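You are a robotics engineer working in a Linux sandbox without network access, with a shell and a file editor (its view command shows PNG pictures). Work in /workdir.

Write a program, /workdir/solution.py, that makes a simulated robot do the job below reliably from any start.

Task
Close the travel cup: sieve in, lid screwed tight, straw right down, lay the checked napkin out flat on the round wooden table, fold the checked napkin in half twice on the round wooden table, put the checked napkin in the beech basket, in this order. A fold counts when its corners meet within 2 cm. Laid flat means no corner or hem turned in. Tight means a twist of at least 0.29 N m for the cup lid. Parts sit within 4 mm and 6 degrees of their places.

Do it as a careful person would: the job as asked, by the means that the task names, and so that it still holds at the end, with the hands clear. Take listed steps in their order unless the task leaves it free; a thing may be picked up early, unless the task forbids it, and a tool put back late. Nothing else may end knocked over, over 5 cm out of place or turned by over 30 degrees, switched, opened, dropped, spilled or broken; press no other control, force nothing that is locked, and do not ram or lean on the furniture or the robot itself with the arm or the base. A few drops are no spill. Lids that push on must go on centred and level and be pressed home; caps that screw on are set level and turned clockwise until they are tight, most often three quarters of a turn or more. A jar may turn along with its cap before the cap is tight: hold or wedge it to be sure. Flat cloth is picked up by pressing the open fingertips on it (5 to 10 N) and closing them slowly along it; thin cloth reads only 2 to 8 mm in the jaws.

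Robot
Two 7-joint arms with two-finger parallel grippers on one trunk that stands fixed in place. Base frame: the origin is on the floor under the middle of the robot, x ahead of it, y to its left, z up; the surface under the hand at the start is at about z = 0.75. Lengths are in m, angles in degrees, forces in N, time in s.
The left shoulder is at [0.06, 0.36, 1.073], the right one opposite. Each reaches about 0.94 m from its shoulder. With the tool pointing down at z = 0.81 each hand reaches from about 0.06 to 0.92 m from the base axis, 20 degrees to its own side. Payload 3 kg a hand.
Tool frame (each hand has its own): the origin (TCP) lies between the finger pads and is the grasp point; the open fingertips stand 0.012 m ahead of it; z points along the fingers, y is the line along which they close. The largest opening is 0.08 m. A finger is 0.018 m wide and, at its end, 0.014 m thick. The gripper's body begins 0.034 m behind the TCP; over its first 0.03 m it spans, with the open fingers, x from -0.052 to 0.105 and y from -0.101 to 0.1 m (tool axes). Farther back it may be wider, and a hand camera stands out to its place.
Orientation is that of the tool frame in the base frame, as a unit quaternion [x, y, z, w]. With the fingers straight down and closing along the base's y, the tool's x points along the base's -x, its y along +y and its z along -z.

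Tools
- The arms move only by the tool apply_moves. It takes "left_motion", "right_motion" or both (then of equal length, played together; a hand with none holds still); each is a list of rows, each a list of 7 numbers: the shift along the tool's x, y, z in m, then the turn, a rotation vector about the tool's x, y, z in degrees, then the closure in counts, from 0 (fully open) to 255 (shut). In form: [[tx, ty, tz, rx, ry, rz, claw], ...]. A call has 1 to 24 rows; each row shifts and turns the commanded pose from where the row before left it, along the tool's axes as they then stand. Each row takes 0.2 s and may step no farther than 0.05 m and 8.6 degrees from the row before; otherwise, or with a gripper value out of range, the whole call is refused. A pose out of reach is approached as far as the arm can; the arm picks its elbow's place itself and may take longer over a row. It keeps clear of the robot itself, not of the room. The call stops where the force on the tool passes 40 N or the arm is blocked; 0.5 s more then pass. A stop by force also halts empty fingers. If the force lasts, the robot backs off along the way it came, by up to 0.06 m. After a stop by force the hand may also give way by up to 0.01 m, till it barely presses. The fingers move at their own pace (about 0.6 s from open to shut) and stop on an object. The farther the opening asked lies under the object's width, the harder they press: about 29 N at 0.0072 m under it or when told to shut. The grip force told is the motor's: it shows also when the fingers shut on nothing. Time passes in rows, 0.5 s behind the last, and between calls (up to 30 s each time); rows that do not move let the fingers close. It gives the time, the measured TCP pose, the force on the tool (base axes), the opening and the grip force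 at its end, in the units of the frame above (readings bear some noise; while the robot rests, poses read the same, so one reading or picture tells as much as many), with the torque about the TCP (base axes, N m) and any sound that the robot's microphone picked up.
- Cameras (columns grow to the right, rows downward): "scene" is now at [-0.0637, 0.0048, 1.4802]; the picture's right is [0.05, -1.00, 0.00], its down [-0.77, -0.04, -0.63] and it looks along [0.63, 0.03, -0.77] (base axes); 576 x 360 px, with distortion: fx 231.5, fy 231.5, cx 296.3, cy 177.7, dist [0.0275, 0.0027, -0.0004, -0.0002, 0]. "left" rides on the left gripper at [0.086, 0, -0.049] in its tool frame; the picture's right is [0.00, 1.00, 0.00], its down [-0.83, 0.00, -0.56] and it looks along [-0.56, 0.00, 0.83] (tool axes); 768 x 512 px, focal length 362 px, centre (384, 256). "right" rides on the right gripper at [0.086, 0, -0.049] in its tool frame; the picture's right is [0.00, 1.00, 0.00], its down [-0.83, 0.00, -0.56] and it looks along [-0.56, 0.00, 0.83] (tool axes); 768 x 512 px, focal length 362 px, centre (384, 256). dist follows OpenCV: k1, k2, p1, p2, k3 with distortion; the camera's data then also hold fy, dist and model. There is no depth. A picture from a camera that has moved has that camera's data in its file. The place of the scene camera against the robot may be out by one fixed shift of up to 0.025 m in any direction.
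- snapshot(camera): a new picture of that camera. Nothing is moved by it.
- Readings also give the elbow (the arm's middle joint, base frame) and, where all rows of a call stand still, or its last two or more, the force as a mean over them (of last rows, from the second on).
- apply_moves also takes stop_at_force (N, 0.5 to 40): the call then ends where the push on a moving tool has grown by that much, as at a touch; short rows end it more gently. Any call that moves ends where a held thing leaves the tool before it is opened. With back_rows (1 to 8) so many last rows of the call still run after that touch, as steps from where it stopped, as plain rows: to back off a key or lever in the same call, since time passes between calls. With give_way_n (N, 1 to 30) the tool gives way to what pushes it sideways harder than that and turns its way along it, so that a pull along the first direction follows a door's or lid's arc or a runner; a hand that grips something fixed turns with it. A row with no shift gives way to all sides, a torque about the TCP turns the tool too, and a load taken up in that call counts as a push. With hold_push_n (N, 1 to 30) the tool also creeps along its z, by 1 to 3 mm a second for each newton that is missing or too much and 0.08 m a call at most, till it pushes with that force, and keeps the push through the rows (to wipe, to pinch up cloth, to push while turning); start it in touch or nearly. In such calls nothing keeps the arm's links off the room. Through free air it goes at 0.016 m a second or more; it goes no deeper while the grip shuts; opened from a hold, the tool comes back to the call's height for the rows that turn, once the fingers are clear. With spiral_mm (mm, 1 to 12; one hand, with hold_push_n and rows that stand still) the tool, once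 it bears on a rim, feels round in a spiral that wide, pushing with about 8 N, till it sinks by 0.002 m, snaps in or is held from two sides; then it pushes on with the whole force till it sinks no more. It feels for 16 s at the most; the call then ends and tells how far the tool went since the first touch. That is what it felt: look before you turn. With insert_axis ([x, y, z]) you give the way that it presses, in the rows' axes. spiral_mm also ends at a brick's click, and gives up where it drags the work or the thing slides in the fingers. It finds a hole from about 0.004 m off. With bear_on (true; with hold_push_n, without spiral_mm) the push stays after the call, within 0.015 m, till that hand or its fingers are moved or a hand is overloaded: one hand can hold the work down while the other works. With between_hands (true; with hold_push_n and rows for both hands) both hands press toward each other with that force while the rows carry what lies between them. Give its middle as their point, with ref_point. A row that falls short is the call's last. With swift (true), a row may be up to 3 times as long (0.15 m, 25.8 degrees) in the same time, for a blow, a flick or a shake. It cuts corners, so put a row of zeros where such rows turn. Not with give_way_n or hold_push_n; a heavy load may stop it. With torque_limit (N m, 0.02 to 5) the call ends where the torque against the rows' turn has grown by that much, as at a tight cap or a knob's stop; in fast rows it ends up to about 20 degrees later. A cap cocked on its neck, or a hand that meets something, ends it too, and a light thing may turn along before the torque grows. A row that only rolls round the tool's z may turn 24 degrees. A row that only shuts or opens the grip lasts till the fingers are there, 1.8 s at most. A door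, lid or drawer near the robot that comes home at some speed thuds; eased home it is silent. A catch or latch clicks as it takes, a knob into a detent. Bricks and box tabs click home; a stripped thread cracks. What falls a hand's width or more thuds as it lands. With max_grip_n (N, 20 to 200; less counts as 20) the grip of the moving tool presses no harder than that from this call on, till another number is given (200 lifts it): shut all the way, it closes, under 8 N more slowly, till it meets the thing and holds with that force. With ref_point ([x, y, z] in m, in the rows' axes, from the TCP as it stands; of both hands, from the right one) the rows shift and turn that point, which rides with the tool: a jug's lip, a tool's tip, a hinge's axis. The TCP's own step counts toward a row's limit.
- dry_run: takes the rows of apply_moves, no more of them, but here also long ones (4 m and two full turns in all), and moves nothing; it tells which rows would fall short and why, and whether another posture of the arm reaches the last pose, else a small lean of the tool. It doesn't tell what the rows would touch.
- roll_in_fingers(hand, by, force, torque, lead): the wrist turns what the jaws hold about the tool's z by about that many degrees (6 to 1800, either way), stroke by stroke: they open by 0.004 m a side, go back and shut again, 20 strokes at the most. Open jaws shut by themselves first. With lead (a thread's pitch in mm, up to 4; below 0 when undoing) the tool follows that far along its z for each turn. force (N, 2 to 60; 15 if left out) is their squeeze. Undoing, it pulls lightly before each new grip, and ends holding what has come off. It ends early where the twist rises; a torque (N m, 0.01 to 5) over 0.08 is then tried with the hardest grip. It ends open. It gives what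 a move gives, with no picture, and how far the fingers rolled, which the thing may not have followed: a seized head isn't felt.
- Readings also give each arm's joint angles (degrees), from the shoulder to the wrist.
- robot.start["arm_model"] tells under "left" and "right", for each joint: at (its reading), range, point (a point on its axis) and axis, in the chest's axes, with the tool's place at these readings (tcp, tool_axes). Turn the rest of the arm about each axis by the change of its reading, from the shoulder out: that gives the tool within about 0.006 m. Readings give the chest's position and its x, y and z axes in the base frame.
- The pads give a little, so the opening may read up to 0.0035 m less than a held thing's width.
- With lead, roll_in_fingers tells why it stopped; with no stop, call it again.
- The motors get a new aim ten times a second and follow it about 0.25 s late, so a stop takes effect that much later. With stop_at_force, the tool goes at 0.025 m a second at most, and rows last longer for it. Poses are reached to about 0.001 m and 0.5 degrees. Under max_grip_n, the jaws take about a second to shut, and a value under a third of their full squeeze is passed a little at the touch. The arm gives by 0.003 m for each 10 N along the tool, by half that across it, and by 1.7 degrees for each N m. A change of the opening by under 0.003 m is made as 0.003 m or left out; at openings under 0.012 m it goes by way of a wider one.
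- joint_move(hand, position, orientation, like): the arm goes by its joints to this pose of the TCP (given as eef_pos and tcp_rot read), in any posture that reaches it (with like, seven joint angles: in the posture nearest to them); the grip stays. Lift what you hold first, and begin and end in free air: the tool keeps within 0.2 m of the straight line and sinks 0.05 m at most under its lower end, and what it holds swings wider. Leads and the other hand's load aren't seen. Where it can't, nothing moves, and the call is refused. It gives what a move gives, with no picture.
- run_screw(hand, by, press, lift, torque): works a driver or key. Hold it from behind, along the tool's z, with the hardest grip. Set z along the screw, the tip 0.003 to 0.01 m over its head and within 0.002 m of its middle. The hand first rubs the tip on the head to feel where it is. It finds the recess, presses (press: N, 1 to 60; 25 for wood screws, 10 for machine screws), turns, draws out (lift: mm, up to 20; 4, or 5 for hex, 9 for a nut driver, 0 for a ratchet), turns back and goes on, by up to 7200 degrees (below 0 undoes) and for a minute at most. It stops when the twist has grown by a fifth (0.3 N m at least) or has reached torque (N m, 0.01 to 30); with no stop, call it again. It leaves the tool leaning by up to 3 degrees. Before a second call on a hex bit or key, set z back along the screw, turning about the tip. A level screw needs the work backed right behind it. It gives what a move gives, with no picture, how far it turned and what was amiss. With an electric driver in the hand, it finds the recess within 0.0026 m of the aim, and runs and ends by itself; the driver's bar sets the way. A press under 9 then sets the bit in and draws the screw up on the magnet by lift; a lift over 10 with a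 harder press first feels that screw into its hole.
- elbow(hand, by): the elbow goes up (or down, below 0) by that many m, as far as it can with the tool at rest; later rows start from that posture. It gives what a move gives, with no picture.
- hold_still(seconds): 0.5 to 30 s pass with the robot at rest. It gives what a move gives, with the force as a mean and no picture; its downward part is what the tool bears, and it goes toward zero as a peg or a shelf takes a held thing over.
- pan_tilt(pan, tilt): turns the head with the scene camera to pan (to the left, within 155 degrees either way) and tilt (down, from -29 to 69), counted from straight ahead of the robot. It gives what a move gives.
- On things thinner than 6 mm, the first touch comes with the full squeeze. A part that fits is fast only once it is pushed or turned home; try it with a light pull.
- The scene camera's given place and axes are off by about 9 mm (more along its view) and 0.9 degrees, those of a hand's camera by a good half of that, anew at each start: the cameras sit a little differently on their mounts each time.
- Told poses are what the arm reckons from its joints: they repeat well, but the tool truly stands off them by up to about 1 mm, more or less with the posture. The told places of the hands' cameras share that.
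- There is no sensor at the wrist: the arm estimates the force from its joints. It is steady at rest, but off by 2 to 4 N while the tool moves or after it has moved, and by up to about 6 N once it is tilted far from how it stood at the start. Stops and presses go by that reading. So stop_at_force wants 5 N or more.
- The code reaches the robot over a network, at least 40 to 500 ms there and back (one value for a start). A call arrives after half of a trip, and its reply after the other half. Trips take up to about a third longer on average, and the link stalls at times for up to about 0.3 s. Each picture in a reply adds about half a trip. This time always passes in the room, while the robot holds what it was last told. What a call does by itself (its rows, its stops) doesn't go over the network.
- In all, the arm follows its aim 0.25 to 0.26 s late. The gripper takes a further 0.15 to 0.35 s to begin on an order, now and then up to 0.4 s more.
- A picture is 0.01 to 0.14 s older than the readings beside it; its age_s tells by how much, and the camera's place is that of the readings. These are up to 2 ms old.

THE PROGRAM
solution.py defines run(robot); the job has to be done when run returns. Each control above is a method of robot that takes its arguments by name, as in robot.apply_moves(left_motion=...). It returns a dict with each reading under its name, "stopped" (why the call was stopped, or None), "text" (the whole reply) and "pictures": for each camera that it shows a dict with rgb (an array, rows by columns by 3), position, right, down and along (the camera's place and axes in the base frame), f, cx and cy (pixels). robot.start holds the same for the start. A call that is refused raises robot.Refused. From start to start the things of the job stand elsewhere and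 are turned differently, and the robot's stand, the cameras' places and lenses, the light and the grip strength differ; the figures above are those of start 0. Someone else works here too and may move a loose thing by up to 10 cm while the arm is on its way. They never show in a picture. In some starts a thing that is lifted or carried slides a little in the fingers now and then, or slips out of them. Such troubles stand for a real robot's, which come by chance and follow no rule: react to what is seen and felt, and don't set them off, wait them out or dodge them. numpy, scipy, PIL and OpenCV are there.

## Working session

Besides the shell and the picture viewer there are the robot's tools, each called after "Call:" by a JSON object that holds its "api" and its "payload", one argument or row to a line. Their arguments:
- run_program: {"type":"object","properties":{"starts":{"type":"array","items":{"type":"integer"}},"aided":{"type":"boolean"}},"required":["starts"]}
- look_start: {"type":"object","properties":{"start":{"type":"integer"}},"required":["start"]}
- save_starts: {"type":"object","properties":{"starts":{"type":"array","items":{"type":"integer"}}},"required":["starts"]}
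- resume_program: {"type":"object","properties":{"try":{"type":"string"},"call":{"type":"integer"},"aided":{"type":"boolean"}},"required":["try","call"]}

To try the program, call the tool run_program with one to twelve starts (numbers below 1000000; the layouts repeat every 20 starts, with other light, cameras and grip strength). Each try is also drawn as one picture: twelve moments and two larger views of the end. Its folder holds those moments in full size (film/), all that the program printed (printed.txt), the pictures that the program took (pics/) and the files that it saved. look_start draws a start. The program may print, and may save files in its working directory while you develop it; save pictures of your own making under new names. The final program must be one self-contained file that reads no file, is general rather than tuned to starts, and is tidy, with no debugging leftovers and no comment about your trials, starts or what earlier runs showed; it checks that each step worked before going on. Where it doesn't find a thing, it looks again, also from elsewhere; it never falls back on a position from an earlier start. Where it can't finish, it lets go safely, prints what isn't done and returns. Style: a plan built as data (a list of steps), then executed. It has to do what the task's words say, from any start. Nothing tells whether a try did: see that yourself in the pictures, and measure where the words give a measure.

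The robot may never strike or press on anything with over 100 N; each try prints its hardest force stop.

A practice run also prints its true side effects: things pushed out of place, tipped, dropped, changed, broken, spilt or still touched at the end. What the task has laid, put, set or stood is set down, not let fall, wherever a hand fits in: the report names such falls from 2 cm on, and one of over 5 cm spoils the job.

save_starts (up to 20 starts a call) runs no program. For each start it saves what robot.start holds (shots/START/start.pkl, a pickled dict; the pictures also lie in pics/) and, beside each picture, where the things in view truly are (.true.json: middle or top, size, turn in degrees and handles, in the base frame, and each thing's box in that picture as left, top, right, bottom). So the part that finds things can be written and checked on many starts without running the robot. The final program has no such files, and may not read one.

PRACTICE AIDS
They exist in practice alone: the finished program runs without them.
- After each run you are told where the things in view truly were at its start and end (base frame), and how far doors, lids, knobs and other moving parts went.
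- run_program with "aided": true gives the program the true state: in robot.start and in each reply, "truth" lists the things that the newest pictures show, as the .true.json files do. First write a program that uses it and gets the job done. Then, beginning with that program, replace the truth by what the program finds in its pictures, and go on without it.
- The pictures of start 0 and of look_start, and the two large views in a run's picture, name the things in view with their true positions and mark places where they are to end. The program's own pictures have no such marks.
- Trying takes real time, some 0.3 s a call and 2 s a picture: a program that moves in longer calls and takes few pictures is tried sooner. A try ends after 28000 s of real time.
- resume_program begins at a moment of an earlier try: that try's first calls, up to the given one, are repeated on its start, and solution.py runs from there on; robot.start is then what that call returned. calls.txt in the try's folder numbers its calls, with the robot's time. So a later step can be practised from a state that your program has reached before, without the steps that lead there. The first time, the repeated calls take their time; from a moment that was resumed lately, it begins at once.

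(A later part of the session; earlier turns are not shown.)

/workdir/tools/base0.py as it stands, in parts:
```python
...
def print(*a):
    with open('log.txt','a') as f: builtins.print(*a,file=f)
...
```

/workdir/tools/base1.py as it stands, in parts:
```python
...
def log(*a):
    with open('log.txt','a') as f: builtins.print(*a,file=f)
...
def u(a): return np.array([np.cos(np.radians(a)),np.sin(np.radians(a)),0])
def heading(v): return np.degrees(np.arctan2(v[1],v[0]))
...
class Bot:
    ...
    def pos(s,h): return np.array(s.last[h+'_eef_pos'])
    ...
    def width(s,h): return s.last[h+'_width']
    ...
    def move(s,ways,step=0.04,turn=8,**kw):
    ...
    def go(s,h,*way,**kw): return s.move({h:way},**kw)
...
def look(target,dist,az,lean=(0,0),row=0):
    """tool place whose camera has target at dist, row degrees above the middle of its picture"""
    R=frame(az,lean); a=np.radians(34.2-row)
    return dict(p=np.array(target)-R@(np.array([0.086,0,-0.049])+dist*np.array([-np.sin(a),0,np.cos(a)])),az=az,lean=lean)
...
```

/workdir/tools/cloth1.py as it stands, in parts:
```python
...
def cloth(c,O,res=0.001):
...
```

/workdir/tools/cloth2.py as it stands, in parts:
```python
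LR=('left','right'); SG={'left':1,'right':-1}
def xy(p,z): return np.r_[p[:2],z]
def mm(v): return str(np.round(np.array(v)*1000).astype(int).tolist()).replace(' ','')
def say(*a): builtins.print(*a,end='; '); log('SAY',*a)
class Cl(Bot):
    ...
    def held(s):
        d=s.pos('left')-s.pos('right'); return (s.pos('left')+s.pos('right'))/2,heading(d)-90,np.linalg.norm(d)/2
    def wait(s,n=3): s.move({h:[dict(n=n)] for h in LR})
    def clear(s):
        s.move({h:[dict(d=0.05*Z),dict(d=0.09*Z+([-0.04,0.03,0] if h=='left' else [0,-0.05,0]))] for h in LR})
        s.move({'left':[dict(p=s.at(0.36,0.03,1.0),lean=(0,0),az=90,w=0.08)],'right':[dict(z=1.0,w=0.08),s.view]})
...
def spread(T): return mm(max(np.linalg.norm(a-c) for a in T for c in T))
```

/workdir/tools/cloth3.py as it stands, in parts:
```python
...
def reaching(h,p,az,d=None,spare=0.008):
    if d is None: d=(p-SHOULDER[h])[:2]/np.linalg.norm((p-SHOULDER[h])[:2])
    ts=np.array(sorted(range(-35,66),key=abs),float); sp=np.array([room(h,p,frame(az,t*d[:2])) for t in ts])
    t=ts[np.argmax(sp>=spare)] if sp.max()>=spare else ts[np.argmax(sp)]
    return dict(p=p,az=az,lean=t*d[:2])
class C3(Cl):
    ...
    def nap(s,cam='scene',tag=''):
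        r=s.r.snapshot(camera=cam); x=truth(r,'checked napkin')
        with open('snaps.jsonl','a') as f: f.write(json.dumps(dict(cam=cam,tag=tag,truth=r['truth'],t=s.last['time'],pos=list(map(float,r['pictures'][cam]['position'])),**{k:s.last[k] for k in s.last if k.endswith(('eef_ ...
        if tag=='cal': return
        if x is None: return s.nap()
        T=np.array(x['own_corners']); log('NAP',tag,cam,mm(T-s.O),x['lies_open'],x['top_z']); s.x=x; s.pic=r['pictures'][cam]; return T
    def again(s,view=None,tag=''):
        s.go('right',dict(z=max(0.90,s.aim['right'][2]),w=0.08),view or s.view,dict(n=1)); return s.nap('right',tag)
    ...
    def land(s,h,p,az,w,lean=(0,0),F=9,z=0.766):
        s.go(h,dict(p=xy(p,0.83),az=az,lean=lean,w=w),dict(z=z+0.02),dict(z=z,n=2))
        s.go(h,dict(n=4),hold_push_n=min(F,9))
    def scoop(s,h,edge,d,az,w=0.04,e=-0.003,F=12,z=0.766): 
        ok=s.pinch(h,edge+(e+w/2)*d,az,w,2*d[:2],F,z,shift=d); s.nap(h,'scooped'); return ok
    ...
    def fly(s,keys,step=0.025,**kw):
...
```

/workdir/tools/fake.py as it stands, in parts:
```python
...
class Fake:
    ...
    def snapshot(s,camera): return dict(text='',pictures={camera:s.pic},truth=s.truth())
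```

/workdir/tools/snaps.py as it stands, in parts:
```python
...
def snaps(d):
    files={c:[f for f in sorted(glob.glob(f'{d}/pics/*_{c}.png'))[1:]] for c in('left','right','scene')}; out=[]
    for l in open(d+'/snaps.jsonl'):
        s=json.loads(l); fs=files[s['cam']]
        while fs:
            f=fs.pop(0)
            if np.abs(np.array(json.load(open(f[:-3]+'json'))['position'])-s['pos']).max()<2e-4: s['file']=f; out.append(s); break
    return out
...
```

View /workdir/tmp/m.png

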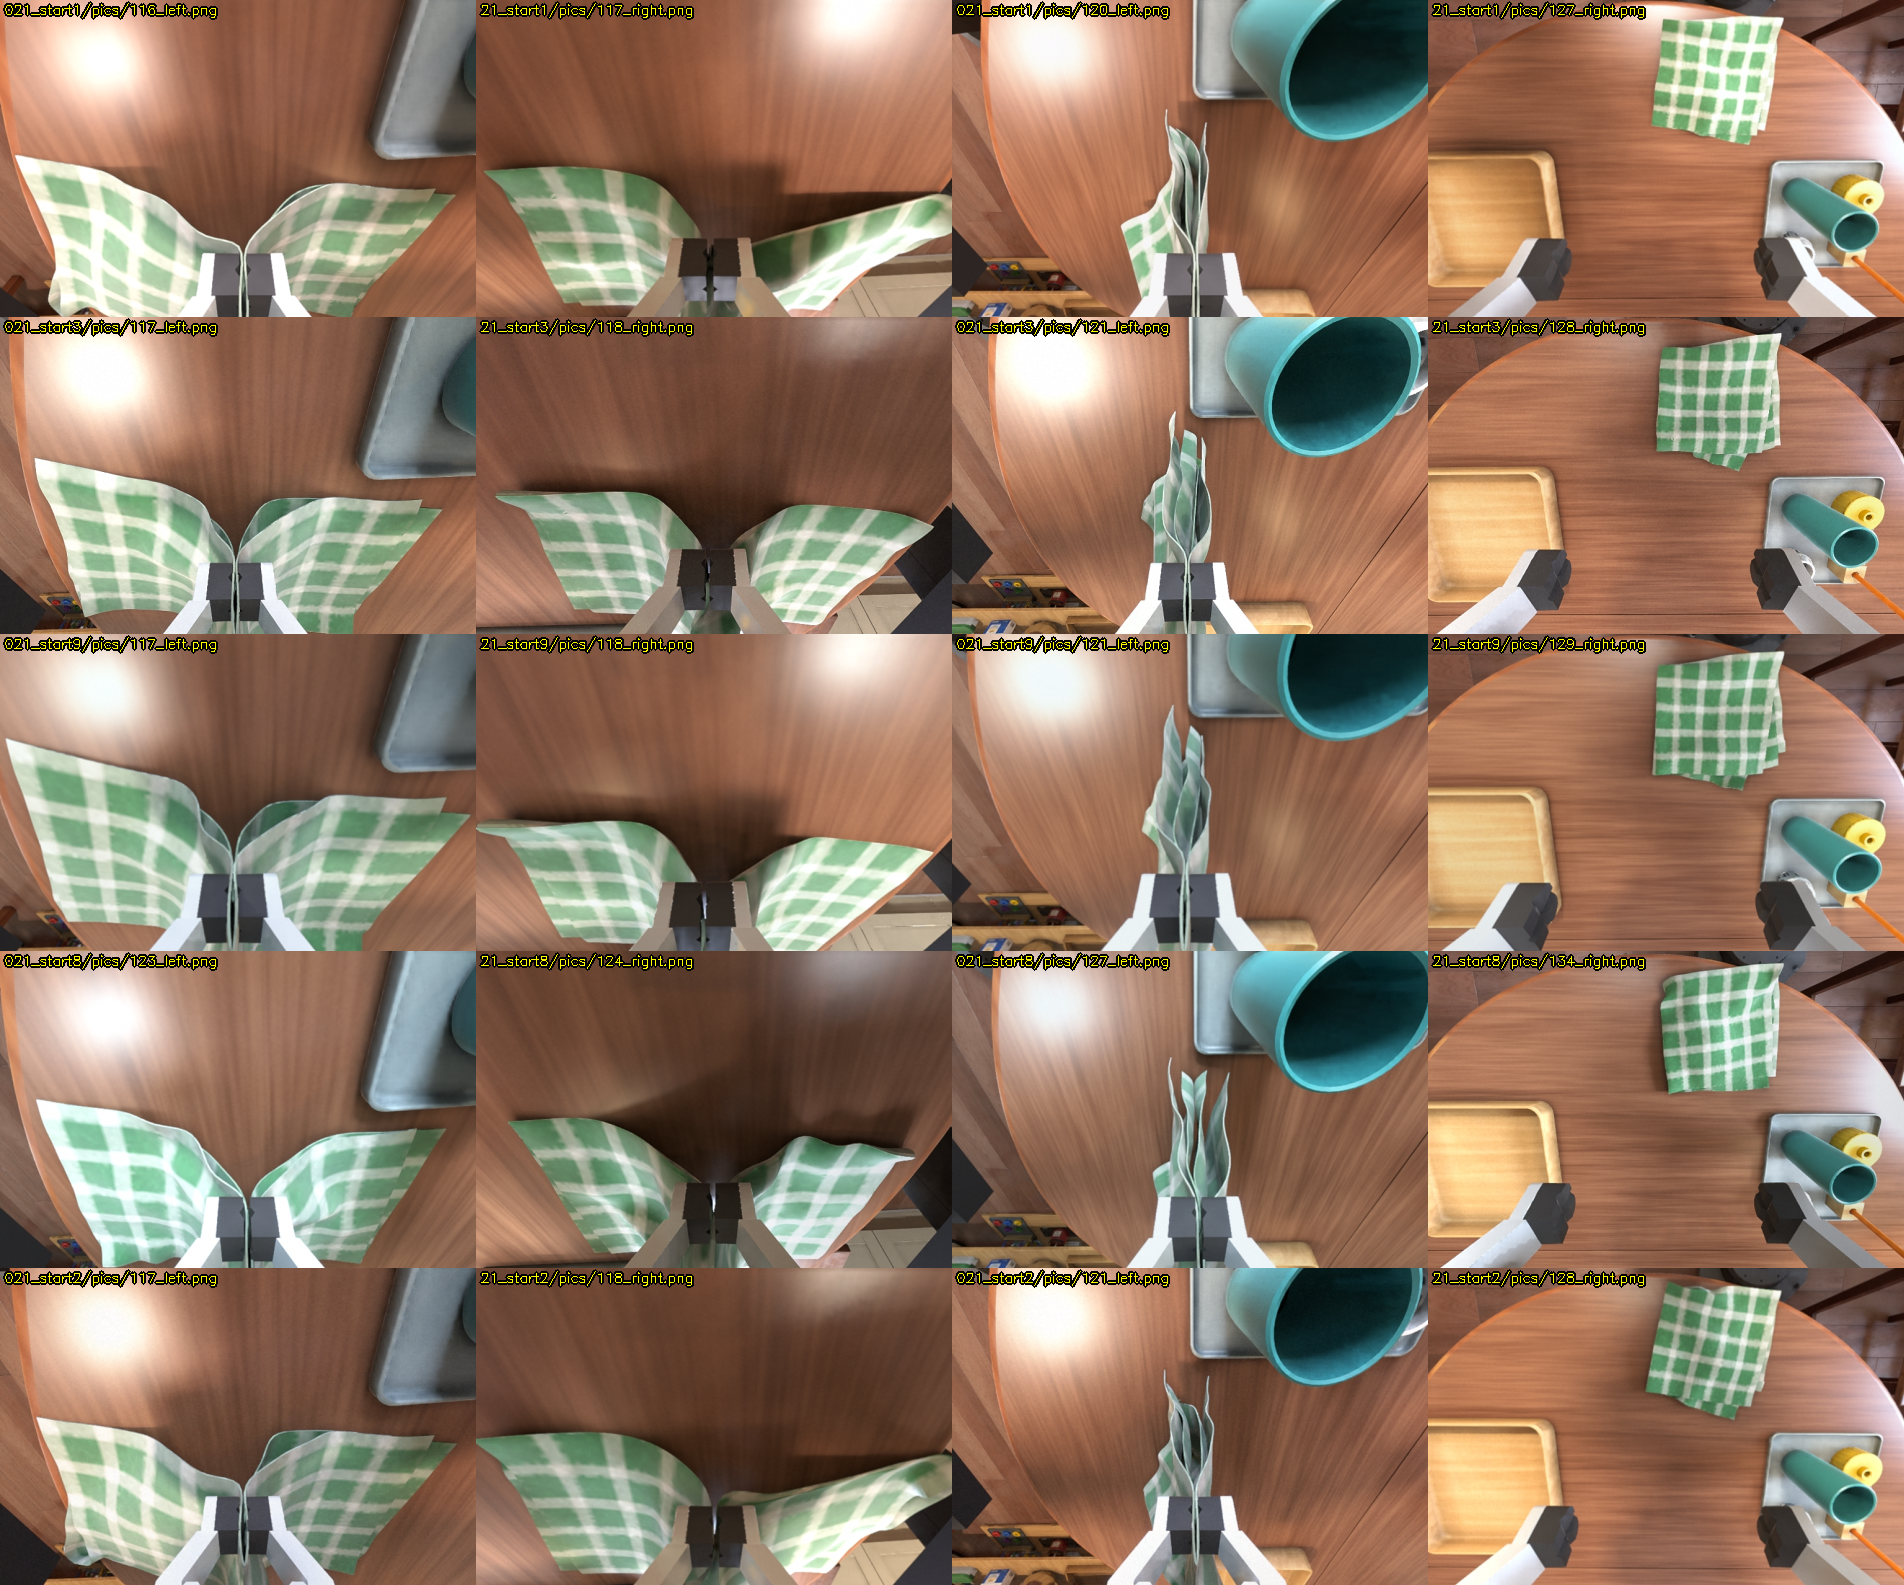

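```bash
cd /workdir
for k in 9 1 15 5 10 3; do python3 - <<EOF
import sys; sys.path.insert(0,'tools'); from snaps import *
t=[s['t'] for s in snaps('runs/021_start$k') if s['tag']=='fold1'][0]
print($k,[l.strip() for l in open('runs/021_start$k/calls.txt') if abs(float(l.split()[1])-t)<1.5])
EOF
done; grep "NAP fold1" runs/021_start9/log.txt
cat > tmp/e19.py <<'EOF'
def edge(ct,a,b,out,lo=0.15,hi=0.85,band=0.03):
    d=(b-a)[:2]; L=np.linalg.norm(d); d=d/L; n=out[:2]; t=(ct-a[:2])@d; k=(t>lo*L)&(t<hi*L)&(np.abs((ct-a[:2])@n)<band)
    k1,k0=np.polyfit(t[k],(ct[k]-a[:2])@n,1); return a+k0*out,b+(k0+k1*L)*out
class C4(C3):
    def scoops(s,P,d,w=0.04,e=-0.003,F=12,z=0.767):
        phi=heading(d); R={h:reaching(h,xy(P[h]+(e+w/2)*d,z),phi+90*SG[h],u(phi-90),0.004) for h in P}
        s.move({h:[dict(R[h],p=xy(R[h]['p'],0.83),lean=R[h]['lean']+2*d[:2],w=w),dict(z=z+0.02),dict(z=z,n=2)] for h in P})
        s.move({h:[dict(n=4)] for h in P},hold_push_n=9)
        for k in range(4):
            w=max(map(s.width,P))
            if not s.move({h:[dict(w=min(0.013,s.width(h)) if s.width(h)>0.013 else 0,d=max(s.width(h)-0.013,0)/2*d,n=1+int(max(w-0.013,0)/0.0045)),dict(w=0,d=0.004*d*(s.width(h)>0.005)),dict(n=2)] for h in P},hold_push_n=F,max_grip_n=20): break
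            say('stop')
        s.move({h:[dict(z=0.778,lean=R[h]['lean']),dict(n=2)] for h in P},max_grip_n=200)
        say('held',[(s.width(h),s.last[h+'_grasp_force']) for h in P])
        return min(map(s.width,P))>0.0008
def carry(b,th,H,drag,arc,zr,over,push,w=0.04):
    at=b.at; O=b.O; d=u(th); n=u(th+90)
    def err(T,pairs): return mm([(T[i]-T[j])[:2] for i,j in pairs])
    T=b.nap('right','fold1'); phi=heading(T[0]+T[3]-T[1]-T[2])-90; c=T.mean(0)-0.0825*u(phi); goal=at(*H,0)+0.165*d-0.0825*n
    b.land('right',c,180+phi,0.08); turn=th-90-phi
    b.go('right',dict(turn=0.75*turn),dict(turn=0.25*turn,p=goal[:2]),dict(n=1),step=0.012,turn=4,hold_push_n=9); b.go('right',dict(z=0.82))
    T=b.again(tag='before2'); ct=cloth(b.pic,O); near=(T[1]+T[2])/2; far=(T[0]+T[3])/2
    Mn,Mf=edge(ct,near+0.163*n,far+0.163*n,n); d=(Mf-Mn+far-near)*[1,1,0]; d/=np.linalg.norm(d); th=heading(d); n=u(th+90)
    Mn=edge(ct,near,Mn,-d)[1]; hem=T[1] if (T[1]-T[2])@d<0 else T[2]; ins=min((T[1]-near)@n,(T[2]-near)@n)
    P={'left':Mn-0.016*n,'right':near+((hem-near)@d)*d+(0.012-ins)*n}; say('TURNED',round(th,1),err(T,((3,0),(2,1))),mm(Mn-O),mm(P['left']-P['right']))
    b.move({'left':[dict(p=at(0.40,-0.2,0.92),az=90+th)],'right':[dict(p=xy(P['right']-0.04*n,0.90),az=270+th,lean=(0,0))]})
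    b.move({h:[dict(p=xy(P[h],0.87))] for h in LR})
    if not b.scoops(P,d,w): raise StopIteration
    b.nap('left','scooped2'); b.nap('right','scooped2'); c0,ph,g=b.held(); g-=0.0005
    b.fly([(c0,0.778,ph,g),(c0-drag*d,0.778,ph,g)],0.015); c0=c0-drag*d; T2=b.nap('right','dragged'); far2=(T2[0]+T2[3])/2; say('drag',mm(far2+drag*d-far))
    flap=w-0.003; goal=far2-(flap-over)*d+((c0-near+drag*d)@n)*n; L=(goal-c0)@d; say('L',round(L,3))
    keys=[(c0+(goal-c0)*(1-np.cos(a))/2,0.778+(zr-0.778)*a/np.pi+arc*np.sin(a),ph,g) for a in np.linspace(0,np.pi,11)]
    b.fly(keys[:6],0.02); b.nap('left','arc'); b.fly(keys[5:],0.015); b.wait(2); T3=b.nap('left','over'); b.nap('right','over'); say('bottom',mm((T3[0]+T3[3])/2-far2),'lean',np.round(b.aim['left'][4:6]).tolist())
    b.move({h:[dict(w=0.07,d=push*d,n=6),dict(n=2),dict(d=0.04*Z,n=3)] for h in LR},step=0.012); b.clear()
    T=b.nap('right','fold2'); say('FOLD2',spread(T),mm([[(p-T.mean(0))@d,(p-T.mean(0))@n] for p in T]),b.x['top_z'])
    return T,d
def transfer(b,T,d,w=0.05,e=-0.004,zr=0.785,to=45):
    at=b.at; O=b.O; K=at(0.651,-0.656,0); d=u(heading(d)+135); phi=heading(d); tip=T.mean(0)+min((T-T.mean(0))@d)*d
    b.go('left',look(at(0.52,-0.40,0.87),0.40,115,35*u(-65)[:2],8))
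    b.go('right',dict(p=xy(tip,0.90),az=phi+90,lean=(0,0)))
    ok=b.scoop('right',tip,d,phi+90,w,e,12,0.768); say('four',b.width('right'),b.last['right_grasp_force'])
    if not ok: return
    hang=0.233-w-e; top=0.767+hang; far=0.125; near=-0.116+w+e-0.015
    b.go('right',dict(p=xy(b.pos('right')+0.5*hang*d,top+0.05)),dict(n=3),step=0.02); T=b.nap('left','carry'); say('hang',spread(T),mm(T-b.pos('right'))); d=u(to)
    def R(t,z): return reaching('right',xy(K+t*d,z),90+to)
    b.go('right',R(far,top+0.055),dict(n=4),R(far,top),R(near+0.025,0.805),R(near,zr),step=0.015,turn=5); b.nap('right','down')
    b.go('right',dict(w=0.05,d=-0.02*d+0.012*Z,n=5),dict(n=2),dict(z=0.85))
    T=b.again(look(at(0.65,-0.656,0.75),0.3,180,24*u(180)[:2],8),'basket'); say('BASKET',spread(T),mm((T-T.mean(0))[:,:2]),mm(T.mean(0)-O),b.x['top_z'])
EOF
cat > tmp/r19.py <<'EOF'
def run(robot):
    try:
        robot.start['truth']=robot.snapshot(camera='scene')['truth']
        if 'left_eef_pos' not in robot.start: raise ValueError(list(robot.start))
        b=C4(robot); b.view=look(b.at(0.52,-0.36,0.75),0.36,180,20*u(180)[:2],8)
        T,d=carry(b,15,(0.375,-0.29),0.10,0.09,0.790,0.0,0.025)
        transfer(b,T,d)
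    except StopIteration: say('gave up')
    except Exception as e:
        import traceback; log(traceback.format_exc()); say('CRASH',repr(e)[:80])
EOF
cat tools/base1.py tools/cloth1.py tools/cloth2.py tools/cloth3.py tmp/e19.py tmp/r19.py > solution.py; cat tmp/e16.py | head -8
```

```text
9 ['76 161.8 s apply_moves', '77 162.1 s snapshot']
1 ['76 147.2 s apply_moves', '77 147.3 s snapshot']
15 ['76 157.3 s apply_moves', '77 157.6 s snapshot']
5 ['76 140.9 s apply_moves', '77 141.0 s snapshot']
10 ['76 142.0 s apply_moves', '77 142.1 s snapshot']
3 ['76 161.3 s apply_moves', '77 161.6 s snapshot']
NAP fold1 right [[530,-191,751],[535,-525,751],[529,-533,751],[524,-196,751]] 0.51 0.767
V=[(1,15,15),(0,9,20),(1,9,9)]
def run(robot):
    b=Cl(robot); at=b.at; O=b.O; k=counter(16); both,F1,F2=V[k%len(V)]; say(k)
    T=b.nap('right'); phi=heading(T[0]+T[3]-T[1]-T[2])-90; c=T.mean(0)-0.0825*u(phi)
    b.slide('right',c,at(0.487,-0.287,0)-c,180+phi,0.08,90-phi,F=9)
    b.view=look(at(0.50,-0.33,0.75),0.36,180,20*u(180)[:2],8)
    T=b.again(); say('TURNED',mm(T-O))
    ct=cloth(b.pic,O); far=(T[1]+T[2])/2
```

```bash
cd /workdir && ls && wc -l tools/*.py tmp/e1[89].py tmp/r19.py solution.py
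```

```text
__pycache__
pics
runs
shots
solution.py
start0
tmp
tools
  152 tools/base0.py
  111 tools/base1.py
   38 tools/cloth1.py
  128 tools/cloth2.py
   94 tools/cloth3.py
   17 tools/fake.py
   17 tools/kin.py
   17 tools/montage.py
   13 tools/sh.py
   18 tools/snaps.py
   28 tools/vis.py
   59 tmp/e18.py
   48 tmp/e19.py
   10 tmp/r19.py
  429 solution.py
 1179 total
```

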